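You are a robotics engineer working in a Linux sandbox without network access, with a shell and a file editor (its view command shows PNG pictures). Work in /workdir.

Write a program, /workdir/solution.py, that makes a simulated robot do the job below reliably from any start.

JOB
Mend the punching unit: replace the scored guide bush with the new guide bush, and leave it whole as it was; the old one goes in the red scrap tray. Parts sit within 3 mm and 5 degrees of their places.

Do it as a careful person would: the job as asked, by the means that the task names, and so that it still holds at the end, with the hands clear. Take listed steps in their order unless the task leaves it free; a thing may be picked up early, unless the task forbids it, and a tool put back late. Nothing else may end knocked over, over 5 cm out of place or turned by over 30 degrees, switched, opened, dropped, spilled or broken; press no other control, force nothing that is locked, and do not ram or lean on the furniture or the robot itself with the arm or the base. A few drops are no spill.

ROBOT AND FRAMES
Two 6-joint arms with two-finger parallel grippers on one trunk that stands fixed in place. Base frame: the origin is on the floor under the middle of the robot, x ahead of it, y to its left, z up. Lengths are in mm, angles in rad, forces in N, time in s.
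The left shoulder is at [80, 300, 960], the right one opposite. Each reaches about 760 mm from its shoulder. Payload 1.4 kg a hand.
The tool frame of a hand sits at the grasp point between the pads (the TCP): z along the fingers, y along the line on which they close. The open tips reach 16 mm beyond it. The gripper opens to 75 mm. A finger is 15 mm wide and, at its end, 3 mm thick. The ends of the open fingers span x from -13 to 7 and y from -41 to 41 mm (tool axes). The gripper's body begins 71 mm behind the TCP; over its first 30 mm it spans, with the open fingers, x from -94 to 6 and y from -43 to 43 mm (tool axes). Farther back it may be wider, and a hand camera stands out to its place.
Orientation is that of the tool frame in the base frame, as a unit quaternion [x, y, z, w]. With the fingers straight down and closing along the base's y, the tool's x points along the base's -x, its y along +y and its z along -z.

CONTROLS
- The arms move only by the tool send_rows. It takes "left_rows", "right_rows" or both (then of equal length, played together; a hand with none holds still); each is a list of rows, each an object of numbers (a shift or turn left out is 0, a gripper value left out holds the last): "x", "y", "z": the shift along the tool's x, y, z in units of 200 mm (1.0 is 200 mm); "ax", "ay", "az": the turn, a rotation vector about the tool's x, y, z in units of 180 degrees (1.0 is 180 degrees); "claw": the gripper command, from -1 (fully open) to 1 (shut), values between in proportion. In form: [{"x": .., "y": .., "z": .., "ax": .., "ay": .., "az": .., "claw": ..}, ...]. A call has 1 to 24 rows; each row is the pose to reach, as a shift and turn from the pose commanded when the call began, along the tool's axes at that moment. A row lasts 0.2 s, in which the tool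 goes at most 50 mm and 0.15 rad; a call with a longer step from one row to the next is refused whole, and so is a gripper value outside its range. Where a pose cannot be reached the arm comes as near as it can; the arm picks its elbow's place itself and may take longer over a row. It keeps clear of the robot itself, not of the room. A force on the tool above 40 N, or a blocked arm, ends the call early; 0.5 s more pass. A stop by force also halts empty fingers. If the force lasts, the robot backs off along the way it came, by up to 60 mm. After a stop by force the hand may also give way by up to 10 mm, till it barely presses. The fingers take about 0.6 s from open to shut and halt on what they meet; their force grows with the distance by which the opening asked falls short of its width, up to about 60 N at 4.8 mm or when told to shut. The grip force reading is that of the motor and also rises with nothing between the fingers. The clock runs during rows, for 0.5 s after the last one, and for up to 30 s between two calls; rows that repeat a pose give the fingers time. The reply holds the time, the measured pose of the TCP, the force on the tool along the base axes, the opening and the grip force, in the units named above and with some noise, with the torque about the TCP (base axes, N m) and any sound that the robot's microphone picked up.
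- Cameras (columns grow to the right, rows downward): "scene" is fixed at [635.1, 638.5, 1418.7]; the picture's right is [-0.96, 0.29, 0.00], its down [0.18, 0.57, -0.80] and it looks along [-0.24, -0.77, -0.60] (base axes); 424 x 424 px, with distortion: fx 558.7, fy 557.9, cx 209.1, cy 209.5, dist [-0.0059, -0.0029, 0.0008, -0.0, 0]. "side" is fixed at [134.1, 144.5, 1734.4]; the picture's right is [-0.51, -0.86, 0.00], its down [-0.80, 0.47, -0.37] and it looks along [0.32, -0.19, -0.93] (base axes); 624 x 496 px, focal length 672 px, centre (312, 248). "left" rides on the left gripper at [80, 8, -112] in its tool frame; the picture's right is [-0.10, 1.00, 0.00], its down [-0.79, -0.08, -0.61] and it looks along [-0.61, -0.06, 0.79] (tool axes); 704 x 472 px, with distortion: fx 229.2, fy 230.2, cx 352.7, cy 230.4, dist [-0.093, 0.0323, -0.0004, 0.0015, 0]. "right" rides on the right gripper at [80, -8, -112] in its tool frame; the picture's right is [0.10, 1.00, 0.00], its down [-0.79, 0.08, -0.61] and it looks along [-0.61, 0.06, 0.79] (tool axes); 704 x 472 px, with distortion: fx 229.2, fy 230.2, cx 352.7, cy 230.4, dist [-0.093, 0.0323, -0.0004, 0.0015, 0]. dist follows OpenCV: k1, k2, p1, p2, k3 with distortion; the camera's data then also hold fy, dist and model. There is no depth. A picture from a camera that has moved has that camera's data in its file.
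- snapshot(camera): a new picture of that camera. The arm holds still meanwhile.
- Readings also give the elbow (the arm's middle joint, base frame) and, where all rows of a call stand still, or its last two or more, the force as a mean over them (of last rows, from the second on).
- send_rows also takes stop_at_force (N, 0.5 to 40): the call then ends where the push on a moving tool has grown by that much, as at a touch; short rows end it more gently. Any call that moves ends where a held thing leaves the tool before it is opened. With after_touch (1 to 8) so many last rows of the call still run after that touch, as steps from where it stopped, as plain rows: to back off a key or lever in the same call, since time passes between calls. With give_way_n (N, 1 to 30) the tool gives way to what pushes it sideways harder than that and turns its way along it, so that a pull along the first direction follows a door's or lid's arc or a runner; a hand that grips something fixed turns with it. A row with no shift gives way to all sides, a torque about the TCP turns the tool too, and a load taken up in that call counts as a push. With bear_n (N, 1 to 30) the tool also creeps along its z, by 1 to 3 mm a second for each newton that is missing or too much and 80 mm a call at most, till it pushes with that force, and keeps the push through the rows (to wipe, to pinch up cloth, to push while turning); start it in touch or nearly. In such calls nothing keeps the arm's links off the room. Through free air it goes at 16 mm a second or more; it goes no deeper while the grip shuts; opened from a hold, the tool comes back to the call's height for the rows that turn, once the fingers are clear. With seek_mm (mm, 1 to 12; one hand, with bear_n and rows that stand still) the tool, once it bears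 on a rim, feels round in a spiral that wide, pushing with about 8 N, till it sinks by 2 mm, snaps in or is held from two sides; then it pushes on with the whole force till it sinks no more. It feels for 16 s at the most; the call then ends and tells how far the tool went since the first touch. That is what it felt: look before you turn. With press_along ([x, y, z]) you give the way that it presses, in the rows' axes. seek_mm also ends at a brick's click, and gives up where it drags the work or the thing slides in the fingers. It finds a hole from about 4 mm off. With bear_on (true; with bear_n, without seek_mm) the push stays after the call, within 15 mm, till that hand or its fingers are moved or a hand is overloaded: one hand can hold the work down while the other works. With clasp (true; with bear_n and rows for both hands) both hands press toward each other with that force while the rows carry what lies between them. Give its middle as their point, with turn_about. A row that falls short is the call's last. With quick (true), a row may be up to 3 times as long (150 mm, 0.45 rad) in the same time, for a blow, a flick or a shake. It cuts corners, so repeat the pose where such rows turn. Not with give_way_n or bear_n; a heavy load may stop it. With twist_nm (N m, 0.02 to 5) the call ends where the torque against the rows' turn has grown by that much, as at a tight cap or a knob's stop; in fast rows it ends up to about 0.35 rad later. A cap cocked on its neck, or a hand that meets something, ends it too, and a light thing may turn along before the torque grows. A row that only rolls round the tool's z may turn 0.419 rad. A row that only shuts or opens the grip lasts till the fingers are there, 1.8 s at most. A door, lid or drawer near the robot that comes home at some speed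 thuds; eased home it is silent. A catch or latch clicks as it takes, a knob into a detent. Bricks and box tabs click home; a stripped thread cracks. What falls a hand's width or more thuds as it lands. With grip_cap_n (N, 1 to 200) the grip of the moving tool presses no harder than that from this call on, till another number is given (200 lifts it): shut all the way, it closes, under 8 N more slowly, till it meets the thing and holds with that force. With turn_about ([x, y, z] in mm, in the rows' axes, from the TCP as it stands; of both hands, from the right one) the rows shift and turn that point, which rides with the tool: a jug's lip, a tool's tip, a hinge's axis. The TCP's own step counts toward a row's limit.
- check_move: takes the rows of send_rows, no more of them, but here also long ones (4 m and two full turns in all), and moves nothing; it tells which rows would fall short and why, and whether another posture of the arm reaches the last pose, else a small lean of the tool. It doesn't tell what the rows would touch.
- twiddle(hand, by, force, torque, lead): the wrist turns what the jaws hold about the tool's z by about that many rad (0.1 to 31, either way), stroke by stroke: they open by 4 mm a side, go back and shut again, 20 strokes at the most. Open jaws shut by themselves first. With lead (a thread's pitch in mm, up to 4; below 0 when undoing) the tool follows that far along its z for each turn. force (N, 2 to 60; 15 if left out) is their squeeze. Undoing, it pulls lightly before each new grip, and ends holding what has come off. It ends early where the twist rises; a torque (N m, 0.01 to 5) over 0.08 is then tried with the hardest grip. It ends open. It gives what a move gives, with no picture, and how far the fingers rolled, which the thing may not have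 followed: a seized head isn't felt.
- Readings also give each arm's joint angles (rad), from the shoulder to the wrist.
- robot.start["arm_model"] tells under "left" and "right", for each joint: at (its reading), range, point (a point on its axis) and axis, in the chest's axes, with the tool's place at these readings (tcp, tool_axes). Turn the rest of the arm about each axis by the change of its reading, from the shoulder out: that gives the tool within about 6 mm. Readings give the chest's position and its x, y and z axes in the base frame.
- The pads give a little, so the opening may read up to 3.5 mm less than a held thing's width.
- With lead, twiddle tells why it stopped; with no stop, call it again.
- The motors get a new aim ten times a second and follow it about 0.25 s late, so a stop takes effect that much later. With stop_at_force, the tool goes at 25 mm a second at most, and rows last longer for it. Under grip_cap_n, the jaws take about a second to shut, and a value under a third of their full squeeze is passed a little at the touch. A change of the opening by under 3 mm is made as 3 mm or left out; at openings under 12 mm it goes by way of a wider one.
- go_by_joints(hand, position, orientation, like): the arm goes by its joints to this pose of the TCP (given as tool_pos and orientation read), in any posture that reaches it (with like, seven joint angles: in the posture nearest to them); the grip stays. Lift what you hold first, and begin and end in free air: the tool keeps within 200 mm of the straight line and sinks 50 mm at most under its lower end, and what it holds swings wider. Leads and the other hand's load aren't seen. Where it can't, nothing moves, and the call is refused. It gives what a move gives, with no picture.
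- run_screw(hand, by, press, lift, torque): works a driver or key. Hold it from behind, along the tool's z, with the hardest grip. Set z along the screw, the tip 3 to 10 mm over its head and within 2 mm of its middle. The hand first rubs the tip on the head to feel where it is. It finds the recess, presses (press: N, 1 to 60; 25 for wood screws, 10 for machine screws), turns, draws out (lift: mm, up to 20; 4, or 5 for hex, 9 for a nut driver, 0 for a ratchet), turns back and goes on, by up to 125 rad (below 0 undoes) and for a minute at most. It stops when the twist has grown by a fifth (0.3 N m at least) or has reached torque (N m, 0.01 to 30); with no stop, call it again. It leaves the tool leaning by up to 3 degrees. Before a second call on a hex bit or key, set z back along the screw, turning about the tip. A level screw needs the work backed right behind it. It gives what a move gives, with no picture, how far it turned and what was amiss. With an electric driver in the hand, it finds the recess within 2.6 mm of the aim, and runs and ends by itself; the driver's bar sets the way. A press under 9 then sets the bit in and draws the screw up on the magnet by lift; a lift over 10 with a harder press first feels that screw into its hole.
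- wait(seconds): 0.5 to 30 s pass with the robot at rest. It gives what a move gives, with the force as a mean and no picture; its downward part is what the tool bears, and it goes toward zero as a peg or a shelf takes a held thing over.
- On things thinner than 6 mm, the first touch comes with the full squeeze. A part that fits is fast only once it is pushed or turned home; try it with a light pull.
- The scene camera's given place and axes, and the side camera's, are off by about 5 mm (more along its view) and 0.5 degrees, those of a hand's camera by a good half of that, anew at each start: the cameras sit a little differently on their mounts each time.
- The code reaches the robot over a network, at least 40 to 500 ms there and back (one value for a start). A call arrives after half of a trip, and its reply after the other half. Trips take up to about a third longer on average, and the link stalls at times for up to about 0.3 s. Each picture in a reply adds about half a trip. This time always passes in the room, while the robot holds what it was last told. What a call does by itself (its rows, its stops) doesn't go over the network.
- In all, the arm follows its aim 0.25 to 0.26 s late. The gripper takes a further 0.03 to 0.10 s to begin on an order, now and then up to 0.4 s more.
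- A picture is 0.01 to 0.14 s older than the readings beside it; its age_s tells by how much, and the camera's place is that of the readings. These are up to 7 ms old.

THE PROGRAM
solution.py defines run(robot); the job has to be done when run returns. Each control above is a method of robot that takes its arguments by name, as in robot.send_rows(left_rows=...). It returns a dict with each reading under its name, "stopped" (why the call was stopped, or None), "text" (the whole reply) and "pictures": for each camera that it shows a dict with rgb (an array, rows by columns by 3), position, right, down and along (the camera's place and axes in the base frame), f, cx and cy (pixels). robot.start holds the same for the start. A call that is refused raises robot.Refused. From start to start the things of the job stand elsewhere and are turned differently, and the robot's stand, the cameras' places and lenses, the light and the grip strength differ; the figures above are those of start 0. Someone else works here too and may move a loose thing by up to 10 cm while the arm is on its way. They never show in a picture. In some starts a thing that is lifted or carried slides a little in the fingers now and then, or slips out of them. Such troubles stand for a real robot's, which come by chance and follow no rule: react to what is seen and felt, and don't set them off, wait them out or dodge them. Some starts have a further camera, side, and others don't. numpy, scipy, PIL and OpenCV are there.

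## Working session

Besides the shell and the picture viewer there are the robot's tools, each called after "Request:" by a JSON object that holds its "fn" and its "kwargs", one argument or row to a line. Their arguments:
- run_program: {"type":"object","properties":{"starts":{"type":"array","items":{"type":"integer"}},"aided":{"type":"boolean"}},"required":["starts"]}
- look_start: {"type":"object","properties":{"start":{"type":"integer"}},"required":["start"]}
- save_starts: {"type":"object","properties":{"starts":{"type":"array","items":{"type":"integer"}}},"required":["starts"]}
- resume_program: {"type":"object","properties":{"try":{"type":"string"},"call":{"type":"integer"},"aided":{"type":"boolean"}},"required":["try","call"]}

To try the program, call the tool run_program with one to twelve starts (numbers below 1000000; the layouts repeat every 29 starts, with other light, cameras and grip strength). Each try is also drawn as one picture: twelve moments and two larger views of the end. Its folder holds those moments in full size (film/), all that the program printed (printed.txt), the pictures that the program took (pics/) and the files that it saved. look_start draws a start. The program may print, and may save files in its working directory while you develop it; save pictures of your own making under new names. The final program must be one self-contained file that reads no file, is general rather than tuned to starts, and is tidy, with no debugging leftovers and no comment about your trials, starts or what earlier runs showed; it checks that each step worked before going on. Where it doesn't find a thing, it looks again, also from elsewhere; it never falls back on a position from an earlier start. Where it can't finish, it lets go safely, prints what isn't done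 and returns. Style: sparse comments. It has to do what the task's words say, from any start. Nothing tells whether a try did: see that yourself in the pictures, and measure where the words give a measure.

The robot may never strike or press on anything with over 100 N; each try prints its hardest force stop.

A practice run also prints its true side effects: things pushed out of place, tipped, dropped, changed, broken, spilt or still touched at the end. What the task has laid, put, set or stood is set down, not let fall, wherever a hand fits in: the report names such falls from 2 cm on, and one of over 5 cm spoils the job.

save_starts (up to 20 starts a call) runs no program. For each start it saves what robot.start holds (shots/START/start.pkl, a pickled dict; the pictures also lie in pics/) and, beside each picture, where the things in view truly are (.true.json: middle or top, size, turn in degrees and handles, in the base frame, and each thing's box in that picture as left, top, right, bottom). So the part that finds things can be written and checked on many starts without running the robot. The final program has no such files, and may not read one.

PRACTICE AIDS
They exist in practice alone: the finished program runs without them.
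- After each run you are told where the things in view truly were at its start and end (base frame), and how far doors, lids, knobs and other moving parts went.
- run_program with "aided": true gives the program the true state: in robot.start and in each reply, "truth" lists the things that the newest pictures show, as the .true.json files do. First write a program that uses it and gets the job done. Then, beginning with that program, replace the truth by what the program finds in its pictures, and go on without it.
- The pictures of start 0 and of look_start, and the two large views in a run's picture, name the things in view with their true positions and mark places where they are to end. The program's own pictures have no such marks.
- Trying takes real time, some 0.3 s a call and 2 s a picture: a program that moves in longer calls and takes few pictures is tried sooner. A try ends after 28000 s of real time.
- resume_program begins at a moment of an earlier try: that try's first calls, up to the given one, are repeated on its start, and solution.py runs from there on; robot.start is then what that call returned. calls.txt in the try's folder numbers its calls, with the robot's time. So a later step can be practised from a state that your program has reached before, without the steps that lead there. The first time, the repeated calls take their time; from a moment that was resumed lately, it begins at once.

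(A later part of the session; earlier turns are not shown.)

```bash
cd /workdir; cat dev/p1_core.py dev/p2_shapes.py
```

```text
from contextlib import suppress
from functools import cache
from itertools import islice, product
import pickle, sys  #D

import cv2
import numpy as np
from scipy.ndimage import gaussian_filter
from scipy.spatial.transform import Rotation

X, Y, Z = np.eye(3)
I3 = np.eye(3)
rad = np.radians


def vec(*v):
    return np.array(v, float)


def norm(v):
    return np.linalg.norm(v, axis=-1)


def unit(v):
    return v / (norm(v)[..., None] + 1e-12)


def rot(v):
    return cv2.Rodrigues(np.asarray(v, float))[0]


def rotvec(R):
    return Rotation.from_matrix(R).as_rotvec()


def turn(a):
    return rot(Z * a)


def lean(yaw, pitch):
    """Tool axes with the fingers down, swung forward by pitch and heading along yaw."""
    return turn(yaw) @ rot(-Y * pitch) @ np.diag([-1.0, 1.0, -1.0])


def bearing(v):
    return np.arctan2(v[1], v[0])


def heading_of(R):
    return bearing(np.cross(R[:, 1], Z))


def pitch_of(R):
    return np.arctan2(-R[2, 0], -R[2, 2])


def spread(shift, angle):
    return np.diag(np.r_[np.broadcast_to(shift, 3), rad(np.broadcast_to(angle, 3))] ** 2)


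class Trouble(Exception):
    pass


class Missed(Trouble):
    """A step failed, but the part's place is known."""


class Astray(Trouble):
    """A part is not where it was thought to be."""


class Picture:
    def __init__(self, pic):
        self.img = pic["rgb"].astype(np.float32)
        self.R = Rotation.from_matrix(np.column_stack([pic["right"], pic["down"], pic["along"]])).as_matrix()
        self.t = np.array(pic["position"], float)
        self.f = vec(pic["f"], pic.get("fy", pic["f"]))
        self.c = vec(pic["cx"], pic["cy"])
        self.dist = np.array(pic.get("dist", np.zeros(5)), float)
        self.blurred = {}

    def slopes(self, blur):
        if blur not in self.blurred:
            soft = cv2.GaussianBlur(np.log(self.img + 12), (0, 0), blur)
            self.blurred[blur] = [cv2.Sobel(soft, -1, *d) * blur / 4 for d in ((1, 0), (0, 1))]
        return self.blurred[blur]

    def project(self, P):
        Q = (P - self.t) @ self.R
        z = np.maximum(Q[..., 2], 1.0)
        x, y = Q[..., 0] / z, Q[..., 1] / z
        r = np.minimum(x * x + y * y, 9.0)
        k1, k2, p1, p2, k3 = self.dist
        g = 1 + r * (k1 + r * (k2 + r * k3))
        uv = np.stack([x * g + 2 * p1 * x * y + p2 * (r + 2 * x * x), y * g + p1 * (r + 2 * y * y) + 2 * p2 * x * y], -1)
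        return np.clip(uv * self.f + self.c, -3000, 3000)

    def rays(self, uv):
        K = np.array([[self.f[0], 0, self.c[0]], [0, self.f[1], self.c[1]], [0, 0, 1]])
        xy = cv2.undistortPoints(np.asarray(uv, float).reshape(-1, 1, 2), K, self.dist).reshape(-1, 2)
        return np.c_[xy, np.ones(len(xy))] @ self.R.T

    def on_level(self, uv, z):
        d = self.rays(uv)
        return self.t + d * ((z - self.t[2]) / np.minimum(d[:, 2], -1e-3))[:, None]

    def inside(self, uv, margin=5):
        h, w = self.img.shape[:2]
        return (uv[..., 0] > margin) & (uv[..., 0] < w - 1 - margin) & (uv[..., 1] > margin) & (uv[..., 1] < h - 1 - margin)


def sample(img, uv):
    flat = uv.reshape(-1, 2).astype(np.float32)
    grid = np.resize(flat, (len(flat) // 1024 + 1, 1024, 2))
    out = cv2.remap(img, grid, None, cv2.INTER_LINEAR, borderMode=cv2.BORDER_REPLICATE)
    return out.reshape((-1,) + img.shape[2:])[:len(flat)].reshape(uv.shape[:-1] + img.shape[2:])


# An outline has one row per point: place, tangent, way inward, colour gained inward, 1 for a thin line.
ANY, GREEN, RED = vec(0, 0, 0), vec(-1, 1, 0), vec(1, -1, 0)
STEEL, DARK, YELLOW, GREY = vec(0, 0, 0), -vec(0.3, 0.3, 0.3), vec(0, 1, -1), vec(-0.25, -0.75, 1)


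def marks(P, T, D, colour, thin=0):
    cols = [np.broadcast_to(np.asarray(a, float), P.shape) for a in (P, T, D, colour)]
    return np.hstack(cols + [np.full((len(P), 1), float(thin))])


def line(a, b, inward, colour, thin=0, step=3.0, trim=2.0):
    a, b = vec(*a), vec(*b)
    length = norm(b - a)
    s = np.linspace(trim, length - trim, max(2, int(length / step)))
    return marks(a + s[:, None] * unit(b - a), unit(b - a), inward, colour, thin)


def normals(pic, edges, R, p):
    P = edges[:, :3] @ R.T + p
    uv = pic.project(P)
    along = unit(pic.project(P + 0.2 * edges[:, 3:6] @ R.T) - uv)
    n = along[:, ::-1] * (1, -1)
    n *= np.sign((n * (pic.project(P + 0.2 * edges[:, 6:9] @ R.T) - uv)).sum(1))[:, None]
    return P, uv, n


def find_edges(pic, edges, uv, n, reach):
    """Offset along the normal, and weight, of the picture's edge that best suits each point."""
    s = np.arange(-reach - 1.5, reach + 1.6, 0.5)
    at = uv[:, None] + np.arange(s[0] - 2.5, s[-1] + 2.6, 0.5)[:, None] * n[:, None]
    side = (n[:, ::-1] * (1, -1))[:, None]
    row = sum(sample(pic.img, at + k * side) for k in (-1.2, 0, 1.2)) / 3
    colour = edges[:, None, 9:12]

    def response(row):
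        step = row[:, 7:-3] + row[:, 6:-4] - row[:, 4:-6] - row[:, 3:-7]
        groove = row[:, 10:] + row[:, :-10] - 2 * row[:, 5:-5]
        change = np.where(edges[:, 12, None, None] > 0, groove, step)
        return np.where(norm(colour) > 0, (change * colour).sum(2), 0.4 * norm(change))

    e = 3 * response(row) / (row[:, 7:-3].mean(2) + row[:, 3:-7].mean(2) + row.mean((1, 2))[:, None] + 30)
    peaks = e[:, 3:-3] * (e[:, 3:-3] >= e[:, 2:-4]) * (e[:, 3:-3] >= e[:, 4:-2])
    i, k = np.arange(len(uv)), (peaks * (1 - 0.5 * (s[3:-3] / reach) ** 2)).argmax(1)
    weight = np.clip(peaks[i, k] / 0.25, 0, 1) * (peaks[i, k] > 0.06)
    # Blur shifts an edge toward its dark side, except in linear light.
    e = response((row / 255) ** 2.2)
    k = k + 1 + e[i[:, None], k[:, None] + np.arange(1, 6)].argmax(1)
    a, b, c = e[i, k - 1], e[i, k], e[i, k + 1]
    return s[k] + 0.5 * np.clip((a - c) / (2 * np.minimum(a - 2 * b + c, -1e-9)), -0.5, 0.5), weight


def fit_pose(pic, outline, R, p, cov, pivot=None, hidden=None, reaches=(5, 3, 2, 2), start=None):
    """Pulls a body's outline onto the picture's edges. cov is the doubt in its shift and its turn about pivot."""
    pivot = p if pivot is None else pivot
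    prior = np.linalg.inv(cov)
    x = np.zeros(6) if start is None else start.copy()

    def pose(x):
        Q = rot(x[3:])
        return Q @ R, pivot + Q @ (p - pivot) + x[:3]

    info, share, count = prior, 0.0, 0
    for reach in reaches:
        R1, p1 = pose(x)
        edges = outline(R1.T @ (pic.t - p1))
        P, uv, n = normals(pic, edges, R1, p1)
        seen = pic.inside(uv) if hidden is None else pic.inside(uv) & ~hidden(P)
        if seen.sum() < 8:
            return Fit(*pose(x), x, cov, 0.0, 0)
        edges, uv, n = edges[seen], uv[seen], n[seen]
        offset, weight = find_edges(pic, edges, uv, n, reach)
        goal = uv + n * offset[:, None]

        def miss(x):
            R2, p2 = pose(x)
            return ((pic.project(edges[:, :3] @ R2.T + p2) - goal) * n).sum(1)

        for _ in range(3):
            r = miss(x)
            J = np.column_stack([(miss(x + h) - r) / h.sum() for h in np.diag([1e-2] * 3 + [1e-4] * 3)])
            w = weight / (1 + (r / max(0.5, reach / 4)) ** 2) / 0.7 ** 2
            info = J.T @ (J * w[:, None]) + prior
            x = x - np.linalg.solve(info, J.T @ (w * r) + prior @ x)
        good = (weight > 0) & (np.abs(miss(x)) < 0.9)
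        share, count = good.mean(), int(good.sum())
    return Fit(*pose(x), x, np.linalg.inv(info), share, count)


class Fit:
    def __init__(self, R, p, x, cov, share, count):
        self.R, self.p, self.x, self.cov, self.share, self.count = R, p, x, cov, share, count


def match(pic, outline, spots, R, blur, hidden, tile=45):
    """For each spot: how well the outline suits the picture's edges there, and the share of it that is in sight."""
    gx, gy = pic.slopes(blur)
    out = np.zeros((2, len(spots)))
    tiles = np.unique(np.floor((spots - spots.min(0, initial=np.inf)) / tile), axis=0, return_inverse=True)[1].ravel()
    for k in np.unique(tiles):
        these = tiles == k
        middle = spots[these].mean(0)
        edges = outline((pic.t - middle) @ R)
        edges = edges[edges[:, 12] == 0]
        edges = edges[::len(edges) // 70 + 1]
        if not len(edges):
            continue
        P, _, n = normals(pic, edges, R, middle)
        uv = pic.project(P + (spots[these] - middle)[:, None])
        a, b = sample(gx, uv), sample(gy, uv)
        across, along = a * n[:, :1] + b * n[:, 1:], a * n[:, 1:] - b * n[:, :1]
        colour, u, v = edges[:, 9:12], (across ** 2).sum(2), (along ** 2).sum(2)
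        gain = (across * colour).sum(2)
        score = np.where(norm(colour) > 0, gain / np.sqrt(gain ** 2 + (along * colour).sum(2) ** 2 + 0.05 ** 2),
                         (u - v) / (u + v + 0.07 ** 2))
        seen = pic.inside(uv, 2) if hidden is None else pic.inside(uv, 2) & ~hidden(P)
        out[:, these] = (score * seen).mean(1), seen.mean(1)
    return out


def sweep(pic, outline, spots, turns=(I3,), blur=1.0, hidden=None):
    """Scores the outline at each spot and in each turn; yields (score, R, p), best first and well apart."""
    spots = spots[pic.inside(pic.project(spots), -20)]
    scores, seen = np.stack([match(pic, outline, spots, R, blur, hidden) for R in turns], 2)
    scores /= np.maximum(seen, 0.65)
    while scores.size and scores.max() > 0:
        i, k = np.unravel_index(scores.argmax(), scores.shape)
        yield scores[i, k], turns[k], spots[i]
        scores[np.ix_(norm(spots - spots[i]) < 20, [np.trace(R.T @ turns[k]) > 2.8 for R in turns])] = 0


def yaws(step, span=360):
    return [turn(a) for a in rad(np.arange(0, span, step))]


def grid(centre, reach, step):
    x, y = (np.arange(-r, r + 0.1, step) for r in np.broadcast_to(reach, 2))
    return centre + np.stack(np.meshgrid(x, y, [0.0]), -1).reshape(-1, 3)


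class Arm:
    def __init__(self, model, chest):
        keep = [i for i, a in enumerate(model["axis"]) if norm(vec(*a)) > 0.5]
        self.keep = keep
        self.q0 = vec(*model["at"])[keep]
        self.limits = np.array(model["range"])[keep]
        self.points = np.array(model["point"])[keep] + chest
        self.axes = unit(np.array(model["axis"])[keep])
        self.tcp = vec(*model["tcp"]) + chest
        self.R0 = Rotation.from_matrix(np.array(model["tool_axes"]).T).as_matrix()

    def forward(self, q):
        R, t, points, axes = I3, np.zeros(3), [], []
        for point, axis, a in zip(self.points, self.axes, q - self.q0):
            points.append(R @ point + t)
            axes.append(R @ axis)
            Q = rot(axis * a)
            t, R = t + R @ (point - Q @ point), R @ Q
        p = R @ self.tcp + t
        return p, R @ self.R0, np.vstack([np.cross(axes, p - np.array(points)).T, np.array(axes).T])

    def inverse(self, p, R, q):
        scale = vec(1, 1, 1, 200, 200, 200)
        for _ in range(40):
            p1, R1, J = self.forward(q)
            e = np.r_[p - p1, rotvec(R @ R1.T)] * scale
            if norm(e) < 0.01:
                break
            J = J * scale[:, None]
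            dq = np.linalg.solve(J.T @ J + 4 * np.eye(6), J.T @ e)
            q = np.clip(q + dq * min(1, 0.4 / np.abs(dq).max()), self.limits[:, 0], self.limits[:, 1])
        return q, norm(e)


def finger_outline(gap):
    out = []
    for s in (-1, 1):
        tip, end, corner, front, kink, heel = ((x, s * (gap / 2 + u), z) for x, u, z in (
            (6.4, 0, 13.8), (6.4, 2.5, 13.8), (-6.5, 0, 14.1), (-33.6, 0, -25), (6.5, 7.3, -12.7), (6.3, 22.1, -48)))
        out += [line(tip, end, -Z, DARK, step=0.8, trim=0.7), line(tip, corner, s * Y, DARK, step=4, trim=3),
                line(corner, front, s * Y, DARK), line(end, kink, -s * Y, DARK), line(kink, heel, -s * Y, DARK)]
    return np.vstack(out)


def circle(z, r, colour=ANY, x=0.0, inward=0.0):
    a = np.linspace(0, 2 * np.pi, int(4 * r), endpoint=False)
    out = np.c_[np.cos(a), np.sin(a), 0 * a]
    return marks(r * out + vec(x, 0, z), out[:, [1, 0, 2]] * (-1, 1, 0), inward - out, colour)


def flanks(eye, steps, sparse=1.8):
    for (low, high, r, colour), s in product(steps, (-1, 1)):
        if high - low > 3 and norm(eye[:2]) > r:
            way = turn(s * np.arccos(r / norm(eye[:2]))) @ unit(eye * (1, 1, 0))
            yield line(r * way + low * Z, r * way + high * Z, -way, colour, step=1.8 if r > 6 else sparse, trim=1.2)


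def behind_cylinder(eye, P, low, high, r):
    d = eye - P
    ends = (vec(low, high)[:, None] - P[:, 2]) / np.where(np.abs(d[:, 2]) < 1e-6, 1e-6, d[:, 2])
    first, last = np.maximum(ends.min(0), 0), np.minimum(ends.max(0), 1)
    s = np.clip(-(P[:, :2] * d[:, :2]).sum(1) / ((d[:, :2] ** 2).sum(1) + 1e-9), first, last)
    return (first < last) & (norm(P[:, :2] + s[:, None] * d[:, :2]) < r)


def behind_box(eye, P, low, high):
    d = np.where(np.abs(eye - P) < 1e-6, 1e-6, eye - P)
    a, b = (low - P) / d, (high - P) / d
    return np.maximum(np.minimum(a, b).max(1), 0) < np.minimum(np.maximum(a, b).min(1), 1)


class Round:
    """A turned part along z: cylinders (low, high, radius, colour or None if not drawn) and bores (z, radius).
    level is the fingertips' height on it when it stands; lying and leans are its tilts in degrees when it has fallen."""

    def __init__(self, steps, bores=(), level=0.0, lying=90.0, leans=(22, 42, 62, 102, 122, 141, 160, 180)):
        self.steps, self.level, self.lying, self.leans = steps, level, rad(lying), rad(leans)
        self.high = max(step[1] for step in steps)
        low, high, self.radius, _ = max(steps, key=lambda step: step[2])
        self.waist = (low + high) / 2
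        self.tinted = [(low, high, r, float(colour is not STEEL)) for low, high, r, colour in steps]
        self.drawn = [step for step in steps if step[3] is not None]
        self.rims = np.vstack([circle(z, r) for low, high, r, _ in self.drawn for z in (low, high)[high - low < 3:]]
                              + [circle(z, r, DARK) for z, r in bores])
        self.hoops = np.vstack([circle(z, r, tinted, inward=inward)[::3] for low, high, r, tinted in self.tinted
                                for z, inward in ((low, Z), (high, -Z))])
        self.hull = np.array([r * R[0] + z * Z for low, high, r, _ in steps
                              for z in np.linspace(low, high, 2 + int((high - low) / 20)) for R in yaws(45)])

    def hides(self, eye, P, grow=-0.1):
        return np.any([behind_cylinder(eye, P, low - grow, high + grow, r + grow) for low, high, r, _ in self.steps], 0)

    def aside(self, P, R):
        axis = R[:2, 2]
        s = np.clip(P[..., :2] @ axis / (axis @ axis + 1e-9), 0, self.high)
        return norm(P[..., :2] - s[..., None] * axis) - self.radius

    def outline(self, eye):
        out = np.vstack([self.rims, *flanks(eye, self.drawn)])
        return out[~self.hides(eye, out[:, :3])]

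    def silhouette(self, eye, hue):
        out = np.vstack([self.hoops, *flanks(eye, self.tinted, 4.5)])
        out[:, 9:12] = np.where(out[:, 9:12], hue, GREY)
        P = out[:, :3]
        return out[~self.hides(eye, P, -0.3) & ~self.hides(2 * P - eye, P, -0.3) & (np.abs(out[:, 3:6] @ unit(eye)) < 0.87)]
< truncated lines 365-421 >
...(self):
        return self.p + self.shape.waist * self.R[:, 2]

    def base(self):
        """Where the part would stand if it were set upright about the place where it is gripped."""
        return self.p + self.shape.level * (self.R[:, 2] - Z)

    def hull(self):
        return self.p + self.shape.hull @ self.R.T


def punch_shape(collar):
    return Round([(0.8, collar, 4.95, STEEL), (collar, collar + 10, 16.8, STEEL), (collar + 10, 90, 4.95, STEEL),
                  (90, 101.7, 11, DARK), (101.7, 103.7, 9.4, DARK)], level=collar + 1.5, lying=82)


def bush_shape(colour):
    return Round([(0, 3, 11, None), (3, 38.7, 12, colour), (38.7, 48, 17.7, colour), (48, 55, 7.6, None)], [(55, 5.5)], 40, 80.5)


# The unit's own frame is the world: origin on the bench under the punch, y from the nose to the back, z up.
TOP, NOSE, BACK, HALF = 82.0, -25.8, 136.8, 26.0
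BENCH, TRAY_FLOOR, WIDE_HOLE = 740.0, 4.0, -65.7
FRAME = Box((-HALF, HALF), (NOSE, BACK), TOP)
HOLE = circle(30, 5.9, DARK)
BLOCK = Box((-95.7, 28.3), (-26, 26), 30, ANY, [HOLE, circle(30, 12.65, DARK, WIDE_HOLE)])
TRAY = Box((-65, 65), (-50, 50), 28, RED)
OLD_BUSH, NEW_BUSH = bush_shape(ANY), bush_shape(YELLOW)
SPRING = Round([(0, 1.2, 15, None), (1.2, 34, 15.75, RED)], [(0, 8.4), (34, 8.4)], 10, leans=(22, 42, 62))
PUNCH = punch_shape(80)
BARE_PUNCH = Round([(0.8, 90, 4.95, STEEL), (90, 101.7, 11, DARK), (101.7, 103.7, 9.4, DARK)], level=91, lying=86)
RING = Round([(0, 10, 16.7, ANY)], [(10, 5.8)], lying=0, leans=())
HEAD = Round([(0, 11.7, 10.85, DARK), (11.7, 13.7, 9.4, DARK)])
# The collar with the punch standing in it: sunk in a hole, or on the same level.
COLLAR, FLAT_COLLAR = (Round([(0, 10, 16.7, ANY), (10, 22, 4.95, ANY), (22, 66, 5, None), (66, 104, 11, None)], level=2) for _ in range(2))
STACK = Round([(82, 92, 18, ANY), (92, 126, 15.8, RED), (126, 136, 17, ANY), (136, 150, 11, DARK)])


def frame_outline(eye):
    s = 1.0 if eye[0] > 0 else -1.0
    far, rim, face = -s * 24.9, s * 25.25, s * HALF
    out = [line((rim, NOSE, 81.25), (rim, BACK, 81.25), Z, GREEN, 1)]
    if eye[2] > TOP + 10:
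        out.append(line((far, NOSE, TOP), (far, BACK, TOP), s * X, GREEN))
    for y, inward, ledges in ((NOSE, Y, (TOP, 50, 28.4)), (BACK, -Y, (TOP,))):
        if (y - eye[1]) * inward[1] > 15:
            out += [line((far, y, z), (-far, y, z), -Z, ANY) for z in ledges]
            out += [line((-s * 24.6, y, low), (-s * 24.6, y, high), s * X, GREEN) for low, high in ((1, 26), (52, 80))]
        elif (y - eye[1]) * inward[1] < 0 and eye[2] > TOP + 10:
            out.append(line((far, y, TOP), (-far, y, TOP), inward, GREEN))
    if abs(eye[0]) > HALF + 15:
        out += [line((face, 135.5, 1), (face, 135.5, 80.5), -Y, GREEN), line((face, -24.4, 0.8), (face, 135.5, 0.8), Z, GREEN),
                line((face, -24.5, 52), (face, -24.5, 80.5), Y, GREEN), line((face, -24.3, 1), (face, -24.3, 26), Y, GREEN),
                line((rim, NOSE, 27.7), (rim, 66, 27.7), Z, GREEN, 1)]
        if s < 0:
            out += [line((face, 66, 24), (face, 122, 24), -Z, -DARK), line((face, 66, 4.3), (face, 66, 24), Y, -DARK),
                    line((face, 121.9, 4.3), (face, 121.9, 24), -Y, -DARK)]
    return np.vstack(out)


def seek_frame(pic, hidden, reach=56):
    """Rough shift and turn of the frame's outline that best fits the green in the picture."""
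    soft = cv2.GaussianBlur(pic.img, (0, 0), 1)
    green = np.clip((soft[..., 1] - soft[..., 0]) / (soft.sum(2) + 20) * 10, 0, 1)
    green = cv2.GaussianBlur(green, (0, 0), 2)
    edges = frame_outline(pic.t)
    edges = edges[(edges[:, 12] == 0) & (edges[:, 10] == 1) & ~hidden(edges[:, :3]) & pic.inside(pic.project(edges[:, :3]))]
    if len(edges) < 8:
        return []
    middle = edges[:, :3].mean(0)
    sight = unit(middle - pic.t)
    shifts = np.mgrid[-reach:reach + 1:2, -reach:reach + 1:2].reshape(2, -1).T
    found = []
    for roll in rad([-8, -4, 0, 4, 8]):
        for depth in (-24, -12, 0, 12, 24):
            R = rot(sight * roll)
            p = middle - R @ middle + sight * depth
            _, uv, n = normals(pic, edges, R, p)
            at = uv + shifts[:, None]
            score = (sample(green, at + 3 * n) - sample(green, at - 3 * n)).sum(1)
            centre = pic.project(middle) + shifts[score.argmax()]
            swing = rot(np.cross(sight, unit(pic.rays(centre)[0])))
            found.append((score.max(), swing @ R, pic.t + swing @ (p - pic.t)))
    return [f[1:] for f in sorted(found, key=lambda f: -f[0])[:4]]


def unit_outline(eye):
    frame, stack = frame_outline(eye), STACK.outline(eye)
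    return np.vstack([frame[~STACK.hides(eye, frame[:, :3])], stack[np.abs(stack[:, 5]) > 0.5]])


def seek_unit(pic, hidden):
    """The unit's best fit anywhere on the bench, for a picture placed in the base frame."""
    soft = cv2.GaussianBlur(pic.img, (0, 0), 2)
    green = (soft[..., 1] - np.maximum(soft[..., 0], soft[..., 2])) / (soft.sum(2) + 20)
    spots = grid(vec(450, 0, BENCH), (400, 750), 8)
    uv = pic.project(spots + 60 * Z)
    spots = spots[pic.inside(uv) & (sample(cv2.dilate(green, np.ones((9, 9))), uv) > 0.02)]
    fits = []
    for score, R, p in islice(sweep(pic, unit_outline, spots, yaws(10), 2.5, hidden), 5):
        fit = fit_pose(pic, frame_outline, R, p, spread(15, 4), p + R @ vec(0, 55, 50),
                       lambda P: hidden(P) | STACK.hides((pic.t - p) @ R, (P - p) @ R, 2), (8, 6, 4, 3, 2))
        fit.score = score  #D
        if score > 0.55 and fit.share > 0.78 and fit.count > 120:
            fits.append(fit)
    return max(fits, key=lambda f: f.count * f.share, default=None)


def tint(pic, spots, r, z, hue):
    """How much more of a hue there is in a ring at each spot than round about it."""
    inner, outer = (np.log(sample(pic.img, pic.project(spots[..., None, :] + ring[::len(ring) // 16, :3])) + 8) @ hue
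                    for ring in (circle(z, r), circle(0, 2 * r + 30)))
    return inner.mean(-1) - np.median(outer, -1)


def seek(pic, thing, centre, reach, hidden, rise=0.01):
    """The best fit within reach of centre and within rise of its level, or None. A turned part keeps its tilt."""
    shape, blur = thing.shape, max(1.0, 300 / norm(centre - pic.t))
    if shape is BLOCK:
        holes = list(islice(sweep(pic, lambda eye: HOLE, grid(centre, reach, 2), blur=0.8 * blur, hidden=hidden), 8))
        found = [c for _, _, p in holes for c in islice(sweep(pic, shape.outline, p[None], yaws(4), 1.2 * blur, hidden), 1)]
        least = 0.56
    elif shape is TRAY:
        spots = grid(centre, reach, 6)
        spots = spots[tint(pic, spots, 32, 15, RED) > 0.2]
        found, least = list(islice(sweep(pic, shape.outline, spots, yaws(6, 180), 2 * blur, hidden), 2)), 0.6
    else:
        spots = grid(centre, reach, 3 if reach > 30 else 1.5)
        if shape is NEW_BUSH and reach > 30:
            spots = spots[tint(pic, spots, 13, 48, YELLOW) > 0.15]
        outlines = [shape.outline] + [lambda eye: shape.silhouette(eye, thing.hue)] * (not thing.upright())
        found, least = [c for outline in outlines for c in islice(sweep(pic, outline, spots, [thing.R], blur, hidden), 2)], 0.42
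    fits = []
    for score, R, p in sorted(found, key=lambda c: -c[0])[:2 if thing.upright() else 4]:
        pivot = p if thing.upright() else p + shape.waist * R[:, 2]
        fit = fit_pose(pic, shape.outline, R, p, spread((4, 4, rise), (0.01, 0.01, 3)), pivot, hidden, (4, 3, 2, 2))
        pic.log['notes'].append(('seek', round(score, 2), round(fit.share, 2), fit.count, fit.p.round(1)))  #D
        if thing.upright() and score > least and fit.share > (0.3 if shape is TRAY else 0.45):
            return fit
        if not thing.upright() and score + fit.share > 0.9:
            fits.append((score + 2 * fit.share, len(fits), fit))
    if shape is BLOCK and reach < 30 and holes and holes[0][0] > 0.7:
        return fit_pose(pic, lambda eye: HOLE, thing.R, holes[0][2], spread((3, 3, rise), 0.01), None, hidden, (3, 2, 2))
    return max(fits)[2] if fits else None


def coloured(views, hue, P, grow=5):
    """How much each point stands out by a hue in each view; NaN where it is out of sight."""
    out = []
    for pic, hidden in views:
        uv = pic.project(P)
        shade = cv2.GaussianBlur(np.log(pic.img + 8) @ hue, (0, 0), 2)
        shade = cv2.dilate(shade - cv2.blur(shade, (71, 71)), np.ones((grow, grow)))
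        out.append(np.where(pic.inside(uv) & ~hidden(P), sample(shade, uv), np.nan))
    return np.array(out)


def rated(views, shape, hue, R, spots, likely):
    score, seen = sum(match(pic, lambda eye: shape.silhouette(eye, hue), spots, R, 2.5, hidden) for pic, hidden in views)
    return [(s, likely, R, p) for s, p in zip(score / np.maximum(seen, 1.4) + 0.1 * likely, spots) if s > 0.35]


def resting_poses(views, shape, hue, centre, ground):
    """Rough poses of a part that stands, lies or leans on the ground."""
    spots = grid(centre, 140, 4)
    colour = np.fmax(*(np.fmin.reduce(coloured(views, hue, spots + (ground(spots) + z)[:, None] * Z))
                       for z in (min(14, shape.high), shape.waist)))
    spots = spots[np.argsort(-colour)[:400]]
    for tilt in {0, shape.lying, *shape.leans}:
        for R in yaws(360 / (1 + int(shape.high * np.sin(tilt) / 3))):
            R = R @ rot(Y * tilt)
            hull = (shape.hull - shape.waist * Z) @ R.T
            z = (ground(spots[:, None] + hull) - hull[:, 2]).max(1)
            yield from rated(views, shape, hue, R, spots + z[:, None] * Z - shape.waist * R[:, 2], tilt in (0, shape.lying))


def punch_poses(views, hue, centre, ground):
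    """Rough poses of the punch: its head is a dark spot from all sides, and a grey bar runs from it."""
    spots = (grid(centre, 140, 3) + np.arange(11, 205, 3)[:, None, None] * Z).reshape(-1, 3)
    dark = np.nansum(np.minimum(coloured(views, hue, spots, 1), 1), 0)
    dark = gaussian_filter(dark.reshape(-1, 94, 94), 1.5).ravel() * (spots[:, 2] > ground(spots) + 6)
    turns = [R @ rot(Y * tilt) for tilt in rad(np.arange(0, 181, 2.5)) for R in yaws(2.5 / (np.sin(tilt) + 0.007))]
    axes = np.array(turns)[:, :, 2]
    for _ in range(20):
        head = spots[dark.argmax()]
        bars = head - np.arange(25, 96, 7)[:, None, None] * axes
        grey = np.minimum(coloured(views, GREY, bars.reshape(-1, 3), 1), 0.25)
        grey = np.nan_to_num(grey, nan=0.05).reshape(-1, len(axes)).mean(0) * (bars[-1, :, 2] > -4)
        k = grey.argmax()
        yield grey[k] * dark.max(), False, turns[k], head - BARE_PUNCH.waist * axes[k]
        dark[norm(spots - head) < 14] = 0


def standing_poses(views, hue, centre, ground):
    """Rough poses of the punch if it stands in its collar."""
    spots = grid(centre, 110, 2.5)
    rings = rated(views, RING, GREY, I3, spots + ground(spots)[:, None] * Z, False)
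    for _, _, _, p in sorted(rings, key=lambda c: -c[0])[:1]:
        for v in grid(np.zeros(3), 21, 3):
            R = rot(rad(v))
            yield from rated(views, punch_shape(1), hue, R, (p + 5 * (Z - R[:, 2]))[None], False)


def seek_fallen(views, shape, hue, centre, ground, holes):
    """The best (merit, R, p) for a turned part that lies near centre in any way, or stands in one of the holes."""
    found = rated(views, shape, hue, I3, holes, True)
    if shape is BARE_PUNCH:
        found += [*punch_poses(views, hue, centre, ground), *standing_poses(views, hue, centre, ground)]
    else:
        found += resting_poses(views, shape, hue, centre, ground)
    best, tried = (0, I3, centre), []
    for _, likely, R, p in sorted(found, key=lambda c: -c[0])[:2000]:
        rivals = [A is R for kind, A, a in tried if kind == likely and norm(a - p) < 50]
        if len(tried) > 24 or len(rivals) > 3 or sum(rivals) > 1:
            continue
        tried.append((likely, R, p))
        cov = doubt = spread((3, 3, 0.3), (0.5, 0.5, 5)) if likely else spread(3, 6)
        total = np.zeros(3)
        for k, (pic, hidden) in enumerate(views * 3):
            fit = fit_pose(pic, shape.outline, R, p, cov, p + shape.waist * R[:, 2], hidden, (6, 4, 2) if k < 3 else (4, 2, 2))
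            R, p, cov = fit.R, fit.p, fit.cov + 0.15 * doubt
            if k >= 2 * len(views):
                score, seen = match(pic, lambda eye: shape.silhouette(eye, hue), p[None], R, 1.5, hidden)[:, 0]
                total += score, fit.share * seen, seen
        merit = total[:2].sum() / max(total[2], 1.4) + 0.1 * likely
        pic.log['notes'].append(('any', round(np.degrees(np.arccos(R[2, 2]))), round(float(total[0] / max(total[2], 1.4)) + 0.1 * likely, 2), round(float(total[1] / max(total[2], 1.4)), 2), p + R[:, 2] * shape.high / 2, 0))  #D
        if merit > best[0]:
            best = merit, R, p
    return best


def seek_collar(views, R, p):
    """The punch's pose, bettered by its collar, and how far that is from its tip; None if it is not on the punch."""
    head, offsets = p + BARE_PUNCH.waist * R[:, 2], np.arange(-12, 81)
    swings = [R @ rot(v / 100) for v in sorted(grid(np.zeros(3), 9, 1.5), key=norm)]
    spots = np.array([head + (offsets[:, None] - BARE_PUNCH.waist) * A[:, 2] for A in swings]).reshape(-1, 3)
    score, seen = sum(match(pic, lambda eye: RING.silhouette(eye, GREY), spots, R, 2, hidden, 15) for pic, hidden in views)
    score = (score / np.maximum(seen, 1.2) * (spots[:, 2] > -4)).reshape(len(swings), -1) - np.linspace(0, 0.1, len(swings))[:, None]
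    i, k = np.unravel_index(score.argmax(), score.shape)
    views[-1][0].log['notes'].append(('collar', round(score.max(), 2), offsets[k], i))  #D
    if score.max() < 0.48 or offsets[k] < -5:
        return R, p, None
    return swings[i], head - BARE_PUNCH.waist * swings[i][:, 2], max(int(offsets[k]), 1)


def seek_slid(pic, part, hidden):
    """The best fit of a held part that may have slid down in the fingers or swung about their line."""
    found, waist, jaws = [], part.waist(), pic.axes[:, 1]
    for R in [rot(jaws * a) @ part.R for a in rad(np.arange(-28, 29, 4))]:
        spots = waist - part.shape.waist * R[:, 2] + np.arange(-14, 7, 1.5)[:, None] * Z
        found += islice(sweep(pic, part.shape.outline, spots, [R], hidden=hidden), 1)
    _, R, p = max(found, key=lambda c: c[0], default=(0, part.R, part.p))
    cov = np.zeros((6, 6))
    cov[3:, 3:] = np.outer(jaws, jaws) * rad(3) ** 2
    return fit_pose(pic, part.shape.outline, R, p, cov + spread((1, 1, 2), 0.3), p + part.shape.waist * R[:, 2], hidden, (4, 3, 2, 2))


def slid(pic, shape, R, p, span, hidden=None):
    """How far along its axis from p the shape is seen."""
    spots = p + np.arange(*span, 0.5)[:, None] * R[:, 2]
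    score, _, place = next(sweep(pic, shape.outline, spots, [R], 0.8, hidden), (0, R, p))
    pic.log['notes'].append(('along', round(score, 2), round((place - p) @ R[:, 2], 1)))  #D
    return (place - p) @ R[:, 2] if score > 0.3 else np.inf
```

```bash
cd /workdir; cat dev/p3_hand.py
```

```text
LOG = []  #D
# For each joint: the lag from friction, the least step it makes (rad), and its stiffness (N mm / rad).
PLAY = vec(3, 15, 11, 11, 5, 6) / 1000
COARSE = vec(0, 6, 0, 0, 6, 10) / 1000
STIFF = vec(80, 80, 80, 10, 10, 10) * 1000


def hand_points(gap):
    """Points on the outside of fingers, gripper and camera, in the tool frame."""
    rings = ((16, -4, 3), (6, -13, 5), (-4, -20, 6), (-14, -27, 8), (-25, -34, 13), (-37, -48, 18), (-48, -62, 22), (-60, -78, 22))
    points = [(x, s * (gap / 2 + u), z) for z, front, wide in rings for s in (-1, 1)
              for x, u in ((7, 0), (7, wide), (front, 0), (front, wide), (front / 2, wide))]
    points += [(x, y, z) for x in (7, -25, -60, -94) for y in (-45, -20, 0, 20, 45) for z in (-71, -101)]
    points += [(x, y, z) for x, z in ((35, -100), (62, -95), (85, -88), (103, -103), (105, -125)) for y in (-28, -10, 10, 28)]
    return np.array(points, float)


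def behind_hand(eye, P, gap):
    hidden = behind_box(eye, P, vec(-94, -60, -101), vec(10, 60, -58))
    for s in (-1, 1):
        for front, wide, back, tip in ((-8, 6, -14, 16), (-20, 9, -14, 4), (-36, 15, -30, -10), (-62, 22, -60, -24)):
            y = sorted((s * (gap / 2 - 1), s * (gap / 2 + wide)))
            hidden |= behind_box(eye, P, vec(front, y[0], back), vec(8, y[1], tip))
    return hidden


def between(start, end, step):
    """Poses on the straight way to end."""
    (p0, R0), (p1, R1) = start, end
    twist = rotvec(R1 @ R0.T)
    n = int(max(norm(p1 - p0) / step, norm(twist) / 0.09)) + 1
    return [(p0 + (p1 - p0) * k / n, rot(twist * k / n) @ R0) for k in range(1, n + 1)]


class Hand:
    """One arm. Its readings are tied to the world by an error (shift, turn) and the unit's place (yaw, origin)."""

    def __init__(self, robot, side, things):
        self.robot, self.side, self.things = robot, side, things
        self.arm = Arm(robot.start["arm_model"][side], vec(*robot.start["chest position"]))
        self.shoulder = self.arm.points[0]
        self.take(robot.start)
        self.aim, self.goal, self.lead, self.trim = self.q, self.q, np.zeros(6), np.zeros(6)
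        self.state, self.doubt, self.last_look, self.held = np.zeros(10), None, (self.p, self.R), None
        pic = Picture(robot.start["pictures"][side])
        self.cam_R, self.cam_t = self.R.T @ pic.R, self.R.T @ (pic.t - self.p)
        self.mount, self.mount_looks = Fit(I3, np.zeros(3), np.zeros(6), spread(3.5, 0.3), 0, 0), 0
        self.calibrate(pic)

    def calibrate(self, pic):
        """Finds how the camera sits on its mount from the open fingers in its picture."""
        pic.R, pic.t = self.cam_R, self.cam_t
        edges, start, reaches = finger_outline(74.85), None, (2, 2)
        if not self.mount_looks:
            light = cv2.GaussianBlur(np.log(pic.img.mean(2) + 10), (0, 0), 1)
            _, _, n = normals(pic, edges, I3, np.zeros(3))
            shifts = np.mgrid[-10:11:2, -10:11, -9:10:3].reshape(3, -1).T
            uv = pic.project(edges[:, :3] + shifts[:, None])
            best = (sample(light, uv - 2 * n) - sample(light, uv + 2 * n)).mean(1).argmax()
            start, reaches = np.r_[shifts[best], 0.0, 0.0, 0.0], (4, 2, 2)
        fit = fit_pose(pic, lambda eye: edges, self.mount.R, self.mount.p, self.mount.cov, None, None, reaches, start)
        if fit.share > 0.7:
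            self.mount, self.mount_looks = fit, self.mount_looks + 1
        LOG.append(('mount', self.side, fit.p, rotvec(fit.R), fit.share))  #D

    def take(self, reply):
        self.reply = reply  #D
        self.p = vec(*reply[self.side + "_tool_pos"])
        self.R = Rotation.from_quat(reply[self.side + "_orientation"]).as_matrix()
        self.q = self.arm.inverse(self.p, self.R, vec(*reply[self.side + "_joint angles"])[self.arm.keep])[0]
        self.gap = reply[self.side + "_finger_gap"]

    def settle(self, place):
        """Starts afresh from a rough place of the unit; what stands beside it stays where it was."""
        W = turn(-place[0])
        for thing in self.things:
            if thing.p is not None and thing is not self.held and FRAME.aside(thing.p, I3) > 0:
                p = W @ (turn(self.state[6]) @ thing.p + self.state[7:] - place[1:])
                thing.R, thing.p = W @ turn(self.state[6]) @ thing.R, vec(*p[:2], thing.p[2])
        self.state = np.r_[np.zeros(6), place]
        self.doubt = np.diag(np.r_[[8.0] * 3, rad([3, 3, 3, 5]), 35, 35, 8] ** 2)

    def swing(self, p):
        return turn(bearing(p - self.shoulder))

    def to_world(self, p, R, state=None):
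        e = self.state if state is None else state
        A, W = self.swing(p), turn(-e[6])
        return W @ (p + A @ e[:3] - e[7:]), W @ rot(A @ e[3:6]) @ R

    def to_read(self, p, R):
        e = self.state
        true = turn(e[6]) @ p + e[7:]
        A = self.swing(true - self.swing(true) @ e[:3])
        return true - A @ e[:3], rot(-A @ e[3:6]) @ turn(e[6]) @ R

    def pose(self):
        return self.to_world(self.p, self.R)

    def outward(self, p):
        return (p - turn(-self.state[6]) @ (self.shoulder - self.state[7:])) * (1, 1, 0)

    def heading(self, p):
        return bearing(self.outward(p))

    def reaches(self, p, R):
        q, miss = self.arm.inverse(*self.to_read(p, R), self.q)
        return miss < 1 and q[1] > -0.55 and q[2] > 0.8 and min((q - self.arm.limits[:, 0]).min(), (self.arm.limits[:, 1] - q).min()) > 0.07

    def eased(self, p, R):
        """The orientation nearest to R, leaning along the arm, in which p can be reached."""
        across = turn(self.heading(p)) @ -Y
        for a in sorted(range(-21, 43, 3), key=abs):
            if self.reaches(p, rot(across * rad(a)) @ R):
                return rot(across * rad(a)) @ R
        raise Missed("a place is out of the arm's reach")

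    def send(self, aims, gap=None):
        """Plays the joints' aims. False if the arm was stopped or fell short."""
        fine = []
        for a, b in zip([self.aim] + aims, aims):
            (p0, R0, _), (p1, R1, _) = self.arm.forward(a), self.arm.forward(b)
            n = int(max(norm(p1 - p0) / 36, norm(rotvec(R1 @ R0.T)) / 0.12)) + 1
            fine += [a + (b - a) * k / n for k in range(1, n + 1)]
        for i in range(0, len(fine), 24):
            p0, R0, _ = self.arm.forward(self.aim)
            rows = []
            for self.aim in fine[i:i + 24]:
                p, R, _ = self.arm.forward(self.aim)
                rows.append(dict(zip(("x", "y", "z", "ax", "ay", "az"), np.r_[(p - p0) @ R0 / 200, rotvec(R0.T @ R) / np.pi].tolist())))
                if gap is not None:
                    rows[-1]["claw"] = float(1 - gap / 37.5)
            reply = self.robot.send_rows(**{self.side + "_rows": rows})
            self.take(reply)
            LOG.append(('send', self.side, reply, p, R, self.pose(), {}, len(rows), self.trim.copy()))  #D
            stopped = reply["stopped"] or "out of reach" in reply["text"]
            if stopped:
                self.aim = self.goal = self.q
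            if self.held and self.gap < self.held.width - 5:
                part = self.held
                part.p, self.held = self.foot(), None
                LOG.append(('drop', part.name, part.p))  #D
                self.jaws(part.width + 20)
                raise Astray(f"the {part.name} slipped out of the fingers")
            if stopped:
                return False
        return True

    def jaws(self, gap):
        return self.send([self.aim] * 3, gap)

    def lever(self, q):
        """How the joints move the held part's foot, or else the TCP."""
        _, R, J = self.arm.forward(q)
        return J[:3] + np.cross(J[3:].T, R @ self.held.in_p if self.held else np.zeros(3)).T

    def follow(self, poses, gap=None, gain=0.5):
        """Goes through poses, leading each joint by its friction; gain is the share of the miss that later aims make up for."""
        aims = []
        for pose in poses:
            q = self.arm.inverse(*self.to_read(*pose), self.goal)[0]
            self.lead, self.goal = np.clip(self.lead + 3 * (q - self.goal), -PLAY, PLAY), q
            aims.append(q + self.lead + self.trim)
        if not self.send(aims, gap):
            return False
        if norm(self.planned()[0] - self.pose()[0]) > 30:
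            self.goal = self.q
            self.send([self.q])
            raise Missed("the hand was held off by something")
        # Base, elbow and wrist pitch stand in for the other joints, which would jump over small misses.
        miss, J = self.goal - self.q, self.lever(self.q)
        small = np.clip(miss, -COARSE, COARSE)
        miss[[0, 2, 3]] += np.linalg.lstsq(J[:, [0, 2, 3]], J @ small, rcond=0.03)[0]
        self.trim = np.clip(self.trim + gain * (miss - small), -0.035, 0.035)
        return True

    def planned(self):
        return self.to_world(*self.arm.forward(self.goal)[:2])

    def move(self, p, R, step=4.0, gain=0.5):
        return self.follow(between(self.planned(), (p, R), step), gain=gain)

    def descend(self, p, R):
        """Comes down in short steps until the hand is truly at p's height."""
        for height in (6, 4, 2, 0.5, -1, -2.5, -4):
            if self.pose()[0][2] > p[2] + 1 and self.planned()[0][2] > p[2] + height:
                self.move(p + height * Z, R)

    def bear(self, p, R, force, rows=4):
        """Aims beyond a pose by so much that the soft joints push with this force there."""
        self.goal = self.arm.inverse(*self.to_read(p, R), self.goal)[0]
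        way = np.linalg.solve(self.arm.forward(self.goal)[2], np.r_[Z * np.sign(force[2]), 0, 0, 0])
        self.lead = np.clip(10 * way, -PLAY, PLAY) * (0, 1, 1, 0, 0, 0)
        aim = self.goal + self.lead + self.trim + self.lever(self.goal).T @ turn(self.state[6]) @ force / STIFF
        return self.send([self.aim + (aim - self.aim) * k / rows for k in range(1, rows + 1)])

    def relax(self):
        self.bear(*self.pose(), np.zeros(3), 2)

    def foot(self):
        p, R = self.pose()
        return p + R @ self.held.in_p

    def upright_pitch(self):
        return np.arctan2(-self.held.in_R[0, 2], -self.held.in_R[2, 2])

    def carry_pose(self, base, heading):
        """The pose in which the held part stands upright at base."""
        R = lean(heading, self.upright_pitch())
        R = rot(np.cross(R @ self.held.in_R[:, 2], Z)) @ R
        return base - R @ self.held.in_p, R

    def floor(self, p, R, margin):
        """The lowest height of the TCP over p at which hand and load stay clear of everything."""
        P = hand_points(self.gap)
        if self.held:
            P = np.vstack([P, self.held.shape.hull @ self.held.in_R.T + self.held.in_p])
        P = P @ R.T + p * (1, 1, 0)
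        heights = [-P[:, 2].min()]
        for thing in self.things:
            if thing is not self.held and thing.p is not None:
                heights += list(thing.top() - P[thing.aside(P) < margin, 2])
        return max(heights) + margin

    def path(self, *stops):
        """Poses through the stops, raised over everything in the way."""
        margin = 18 + min(10 * norm(rotvec(stops[-1][1] @ stops[0][1].T)) ** 2, 20)
        poses = [stops[0]] + [pose for pair in zip(stops, stops[1:]) for pose in between(*pair, 20)]
        floors = np.array([self.floor(*pose, margin) for pose in poses])
        z = np.array([max(floors[max(k - 2, 0):k + 3].max(), p[2]) for k, (p, _) in enumerate(poses)])
        z = np.minimum(np.maximum.accumulate(z), np.maximum.accumulate(z[::-1])[::-1])
        return [(vec(*p[:2], h), R) for (p, R), h in zip(poses + poses[-1:], np.r_[z, max(floors[-1], poses[-1][0][2])])]

    def low_path(self, start, end):
        """The way on which the held part hangs least high over the bench: straight, or round the near side."""
        def exposure(poses):
            feet = np.array([p + R @ self.held.in_p for p, R in poses])
            return norm(np.diff(feet, axis=0)) @ (feet[1:, 2] + 20)

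        best = self.path(start, end)
        (p0, R0), (p1, R1) = start, end
        for share, x in product((0.15, 0.5, 0.85), (-66, -90)):
            via = vec(x, p0[1] + share * (p1[1] - p0[1]), min(p0[2], p1[2])), rot(share * rotvec(R1 @ R0.T)) @ R0
            poses = self.path(start, via, end)
            if exposure(poses) < 0.9 * exposure(best) and all(self.reaches(*pose) for pose in poses[1:-2]):
                best = poses
        return best

    def travel(self, p, R, gap=None):
        """Goes to p, or to the lowest clear place above it."""
        for _ in range(2):
            poses = (self.low_path if self.held else self.path)(self.pose(), (p, R))
            if poses[0][0][2] > self.pose()[0][2] + 6:
                self.rise(poses[0][0][2] - self.pose()[0][2])
            poses = [(a, self.eased(a, A)) for a, A in poses[1:]]
            if self.follow([pose for pair in zip([self.pose()] + poses, poses) for pose in between(*pair, 12 if self.held else 30)], gap):
                return
            self.rise(40)
        raise Missed("the arm was stopped on its way")

    def rise(self, height):
        p, R = self.pose()
        with suppress(Missed):
            R = self.eased(p + height * Z, R)
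        self.move(p + height * Z, R, 8)

    def stand_by(self, swing, pitch):
        """Goes up and back to a post before the shoulder, turned outward by swing."""
        swing *= np.sign(self.shoulder[1])
        post = self.shoulder * (1, 1, 0) + turn(swing) @ vec(230, 0, 1050), lean(swing, pitch)
        up = vec(*self.p[:2], max(self.p[2], 1020)), self.R
        poses = between((self.p, self.R), up, 30) + between(up, post, 30)
        self.follow([self.to_world(*pose) for pose in poses], None if self.held else 75)

    def hider(self, pic, but=None):
        def hidden(P):
            out = behind_hand(pic.eye, (P - pic.tcp) @ pic.axes, self.gap)
            for thing in self.things:
                if thing is not but and thing.p is not None:
                    out |= thing.hides(pic.t, P)
            return out
        return hidden

    def place(self, pic, state):
        pic.tcp, pic.axes = self.to_world(*pic.read, state)
        pic.R, pic.t = pic.axes @ pic.tilt, pic.tcp + pic.axes @ pic.eye
        if self.held:
            self.held.R, self.held.p = pic.axes @ self.held.in_R, pic.tcp + pic.axes @ self.held.in_p
        return pic.tcp, pic.axes

    def snapshot(self):
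        raw = self.robot.snapshot(camera=self.side)
        pic = Picture(raw["pictures"][self.side])
        pic.raw = raw  #D
        R = pic.R @ self.cam_R.T
        pic.read = pic.t - R @ self.cam_t, R
        if self.gap > 74 and self.mount_looks < 5:
            self.calibrate(pic)
        pic.tilt, pic.eye = self.mount.R.T @ self.cam_R, self.mount.R.T @ (self.cam_t - self.mount.p)
        self.place(pic, self.state)
        return pic

    def look(self):
        """A picture, placed in the world by the frame's edges in it."""
        pic = self.snapshot()
        (p0, R0), self.last_look = self.last_look, pic.read
        moved = norm(pic.read[0] - p0) + 250 * norm(rotvec(pic.read[1] @ R0.T)) ** 2
        self.doubt += np.diag(np.r_[[1.2 + 0.02 * moved] * 3, rad([0.15 + 0.004 * moved] * 3), 0.001, 0.1, 0.1, 0] ** 2)
        steps = np.diag([1e-2] * 3 + [1e-4] * 4 + [1e-2] * 3)
        near = [self.place(pic, self.state + h) for h in steps]
        tcp, axes = self.place(pic, self.state)
        H = -np.column_stack([np.r_[a - tcp, rotvec(A @ axes.T)] / h.sum() for (a, A), h in zip(near, steps)])
        cov, hidden = H @ self.doubt @ H.T, self.hider(pic, self.things[0])

        def sound(fit):
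            surprise = fit.x @ np.linalg.solve(cov, fit.x)
            return fit.share > (0.62 if surprise < 50 else 0.76) and fit.count > (30 if norm(fit.x[:3]) < 24 else 160)

        fits = [fit_pose(pic, frame_outline, I3, np.zeros(3), cov, tcp, hidden, (7, 4, 2, 2))]
        if fits[0].share < 0.88:
            fits += [fit_pose(pic, frame_outline, I3, np.zeros(3), cov, tcp, hidden, (8, 5, 3, 2, 2), np.r_[p - tcp + R @ tcp, rotvec(R)])
                     for R, p in seek_frame(pic, hidden)]
        fit = max(fits, key=lambda fit: (sound(fit), fit.count))
        pic.placed = sound(fit)
        if pic.placed:
            gain = self.doubt @ H.T @ np.linalg.inv(cov)
            true_p, true_R = tcp - fit.R.T @ fit.x[:3], fit.R.T @ axes
            for _ in range(3):
                a, A = self.place(pic, self.state)
                self.state = self.state - gain @ np.r_[true_p - a, rotvec(true_R @ A.T)]
            self.doubt = self.doubt - gain @ (cov - fit.cov) @ gain.T
        self.place(pic, self.state)
        self.note(pic, next(f for f in (sys._getframe(i).f_code.co_name for i in range(1, 7)) if f not in ('look', 'watch', 'view', '<genexpr>')), fit); pic.log['surprise'] = fit.x @ np.linalg.solve(cov, fit.x); pic.log['placed'] = pic.placed  #D
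        return pic

    def note(self, pic, tag, fit=None):  #D
        pic.log = dict(R=pic.R, t=pic.t, tcp=pic.tcp, axes=pic.axes, share=fit.share if fit else 0, count=fit.count if fit else 0, state=self.state.copy(), p=pic.read[0], Rr=pic.read[1], gap=self.gap, eye=pic.eye, tilt=pic.tilt, side=self.side, things={t.name: (t.R, t.p) for t in self.things}, steps={t.name: t.shape.steps for t in self.things[3:]}, held=self.held and self.held.name, notes=[])  #D
        LOG.append(('look', tag, pic.raw, self.reply, pic.log))  #D
```

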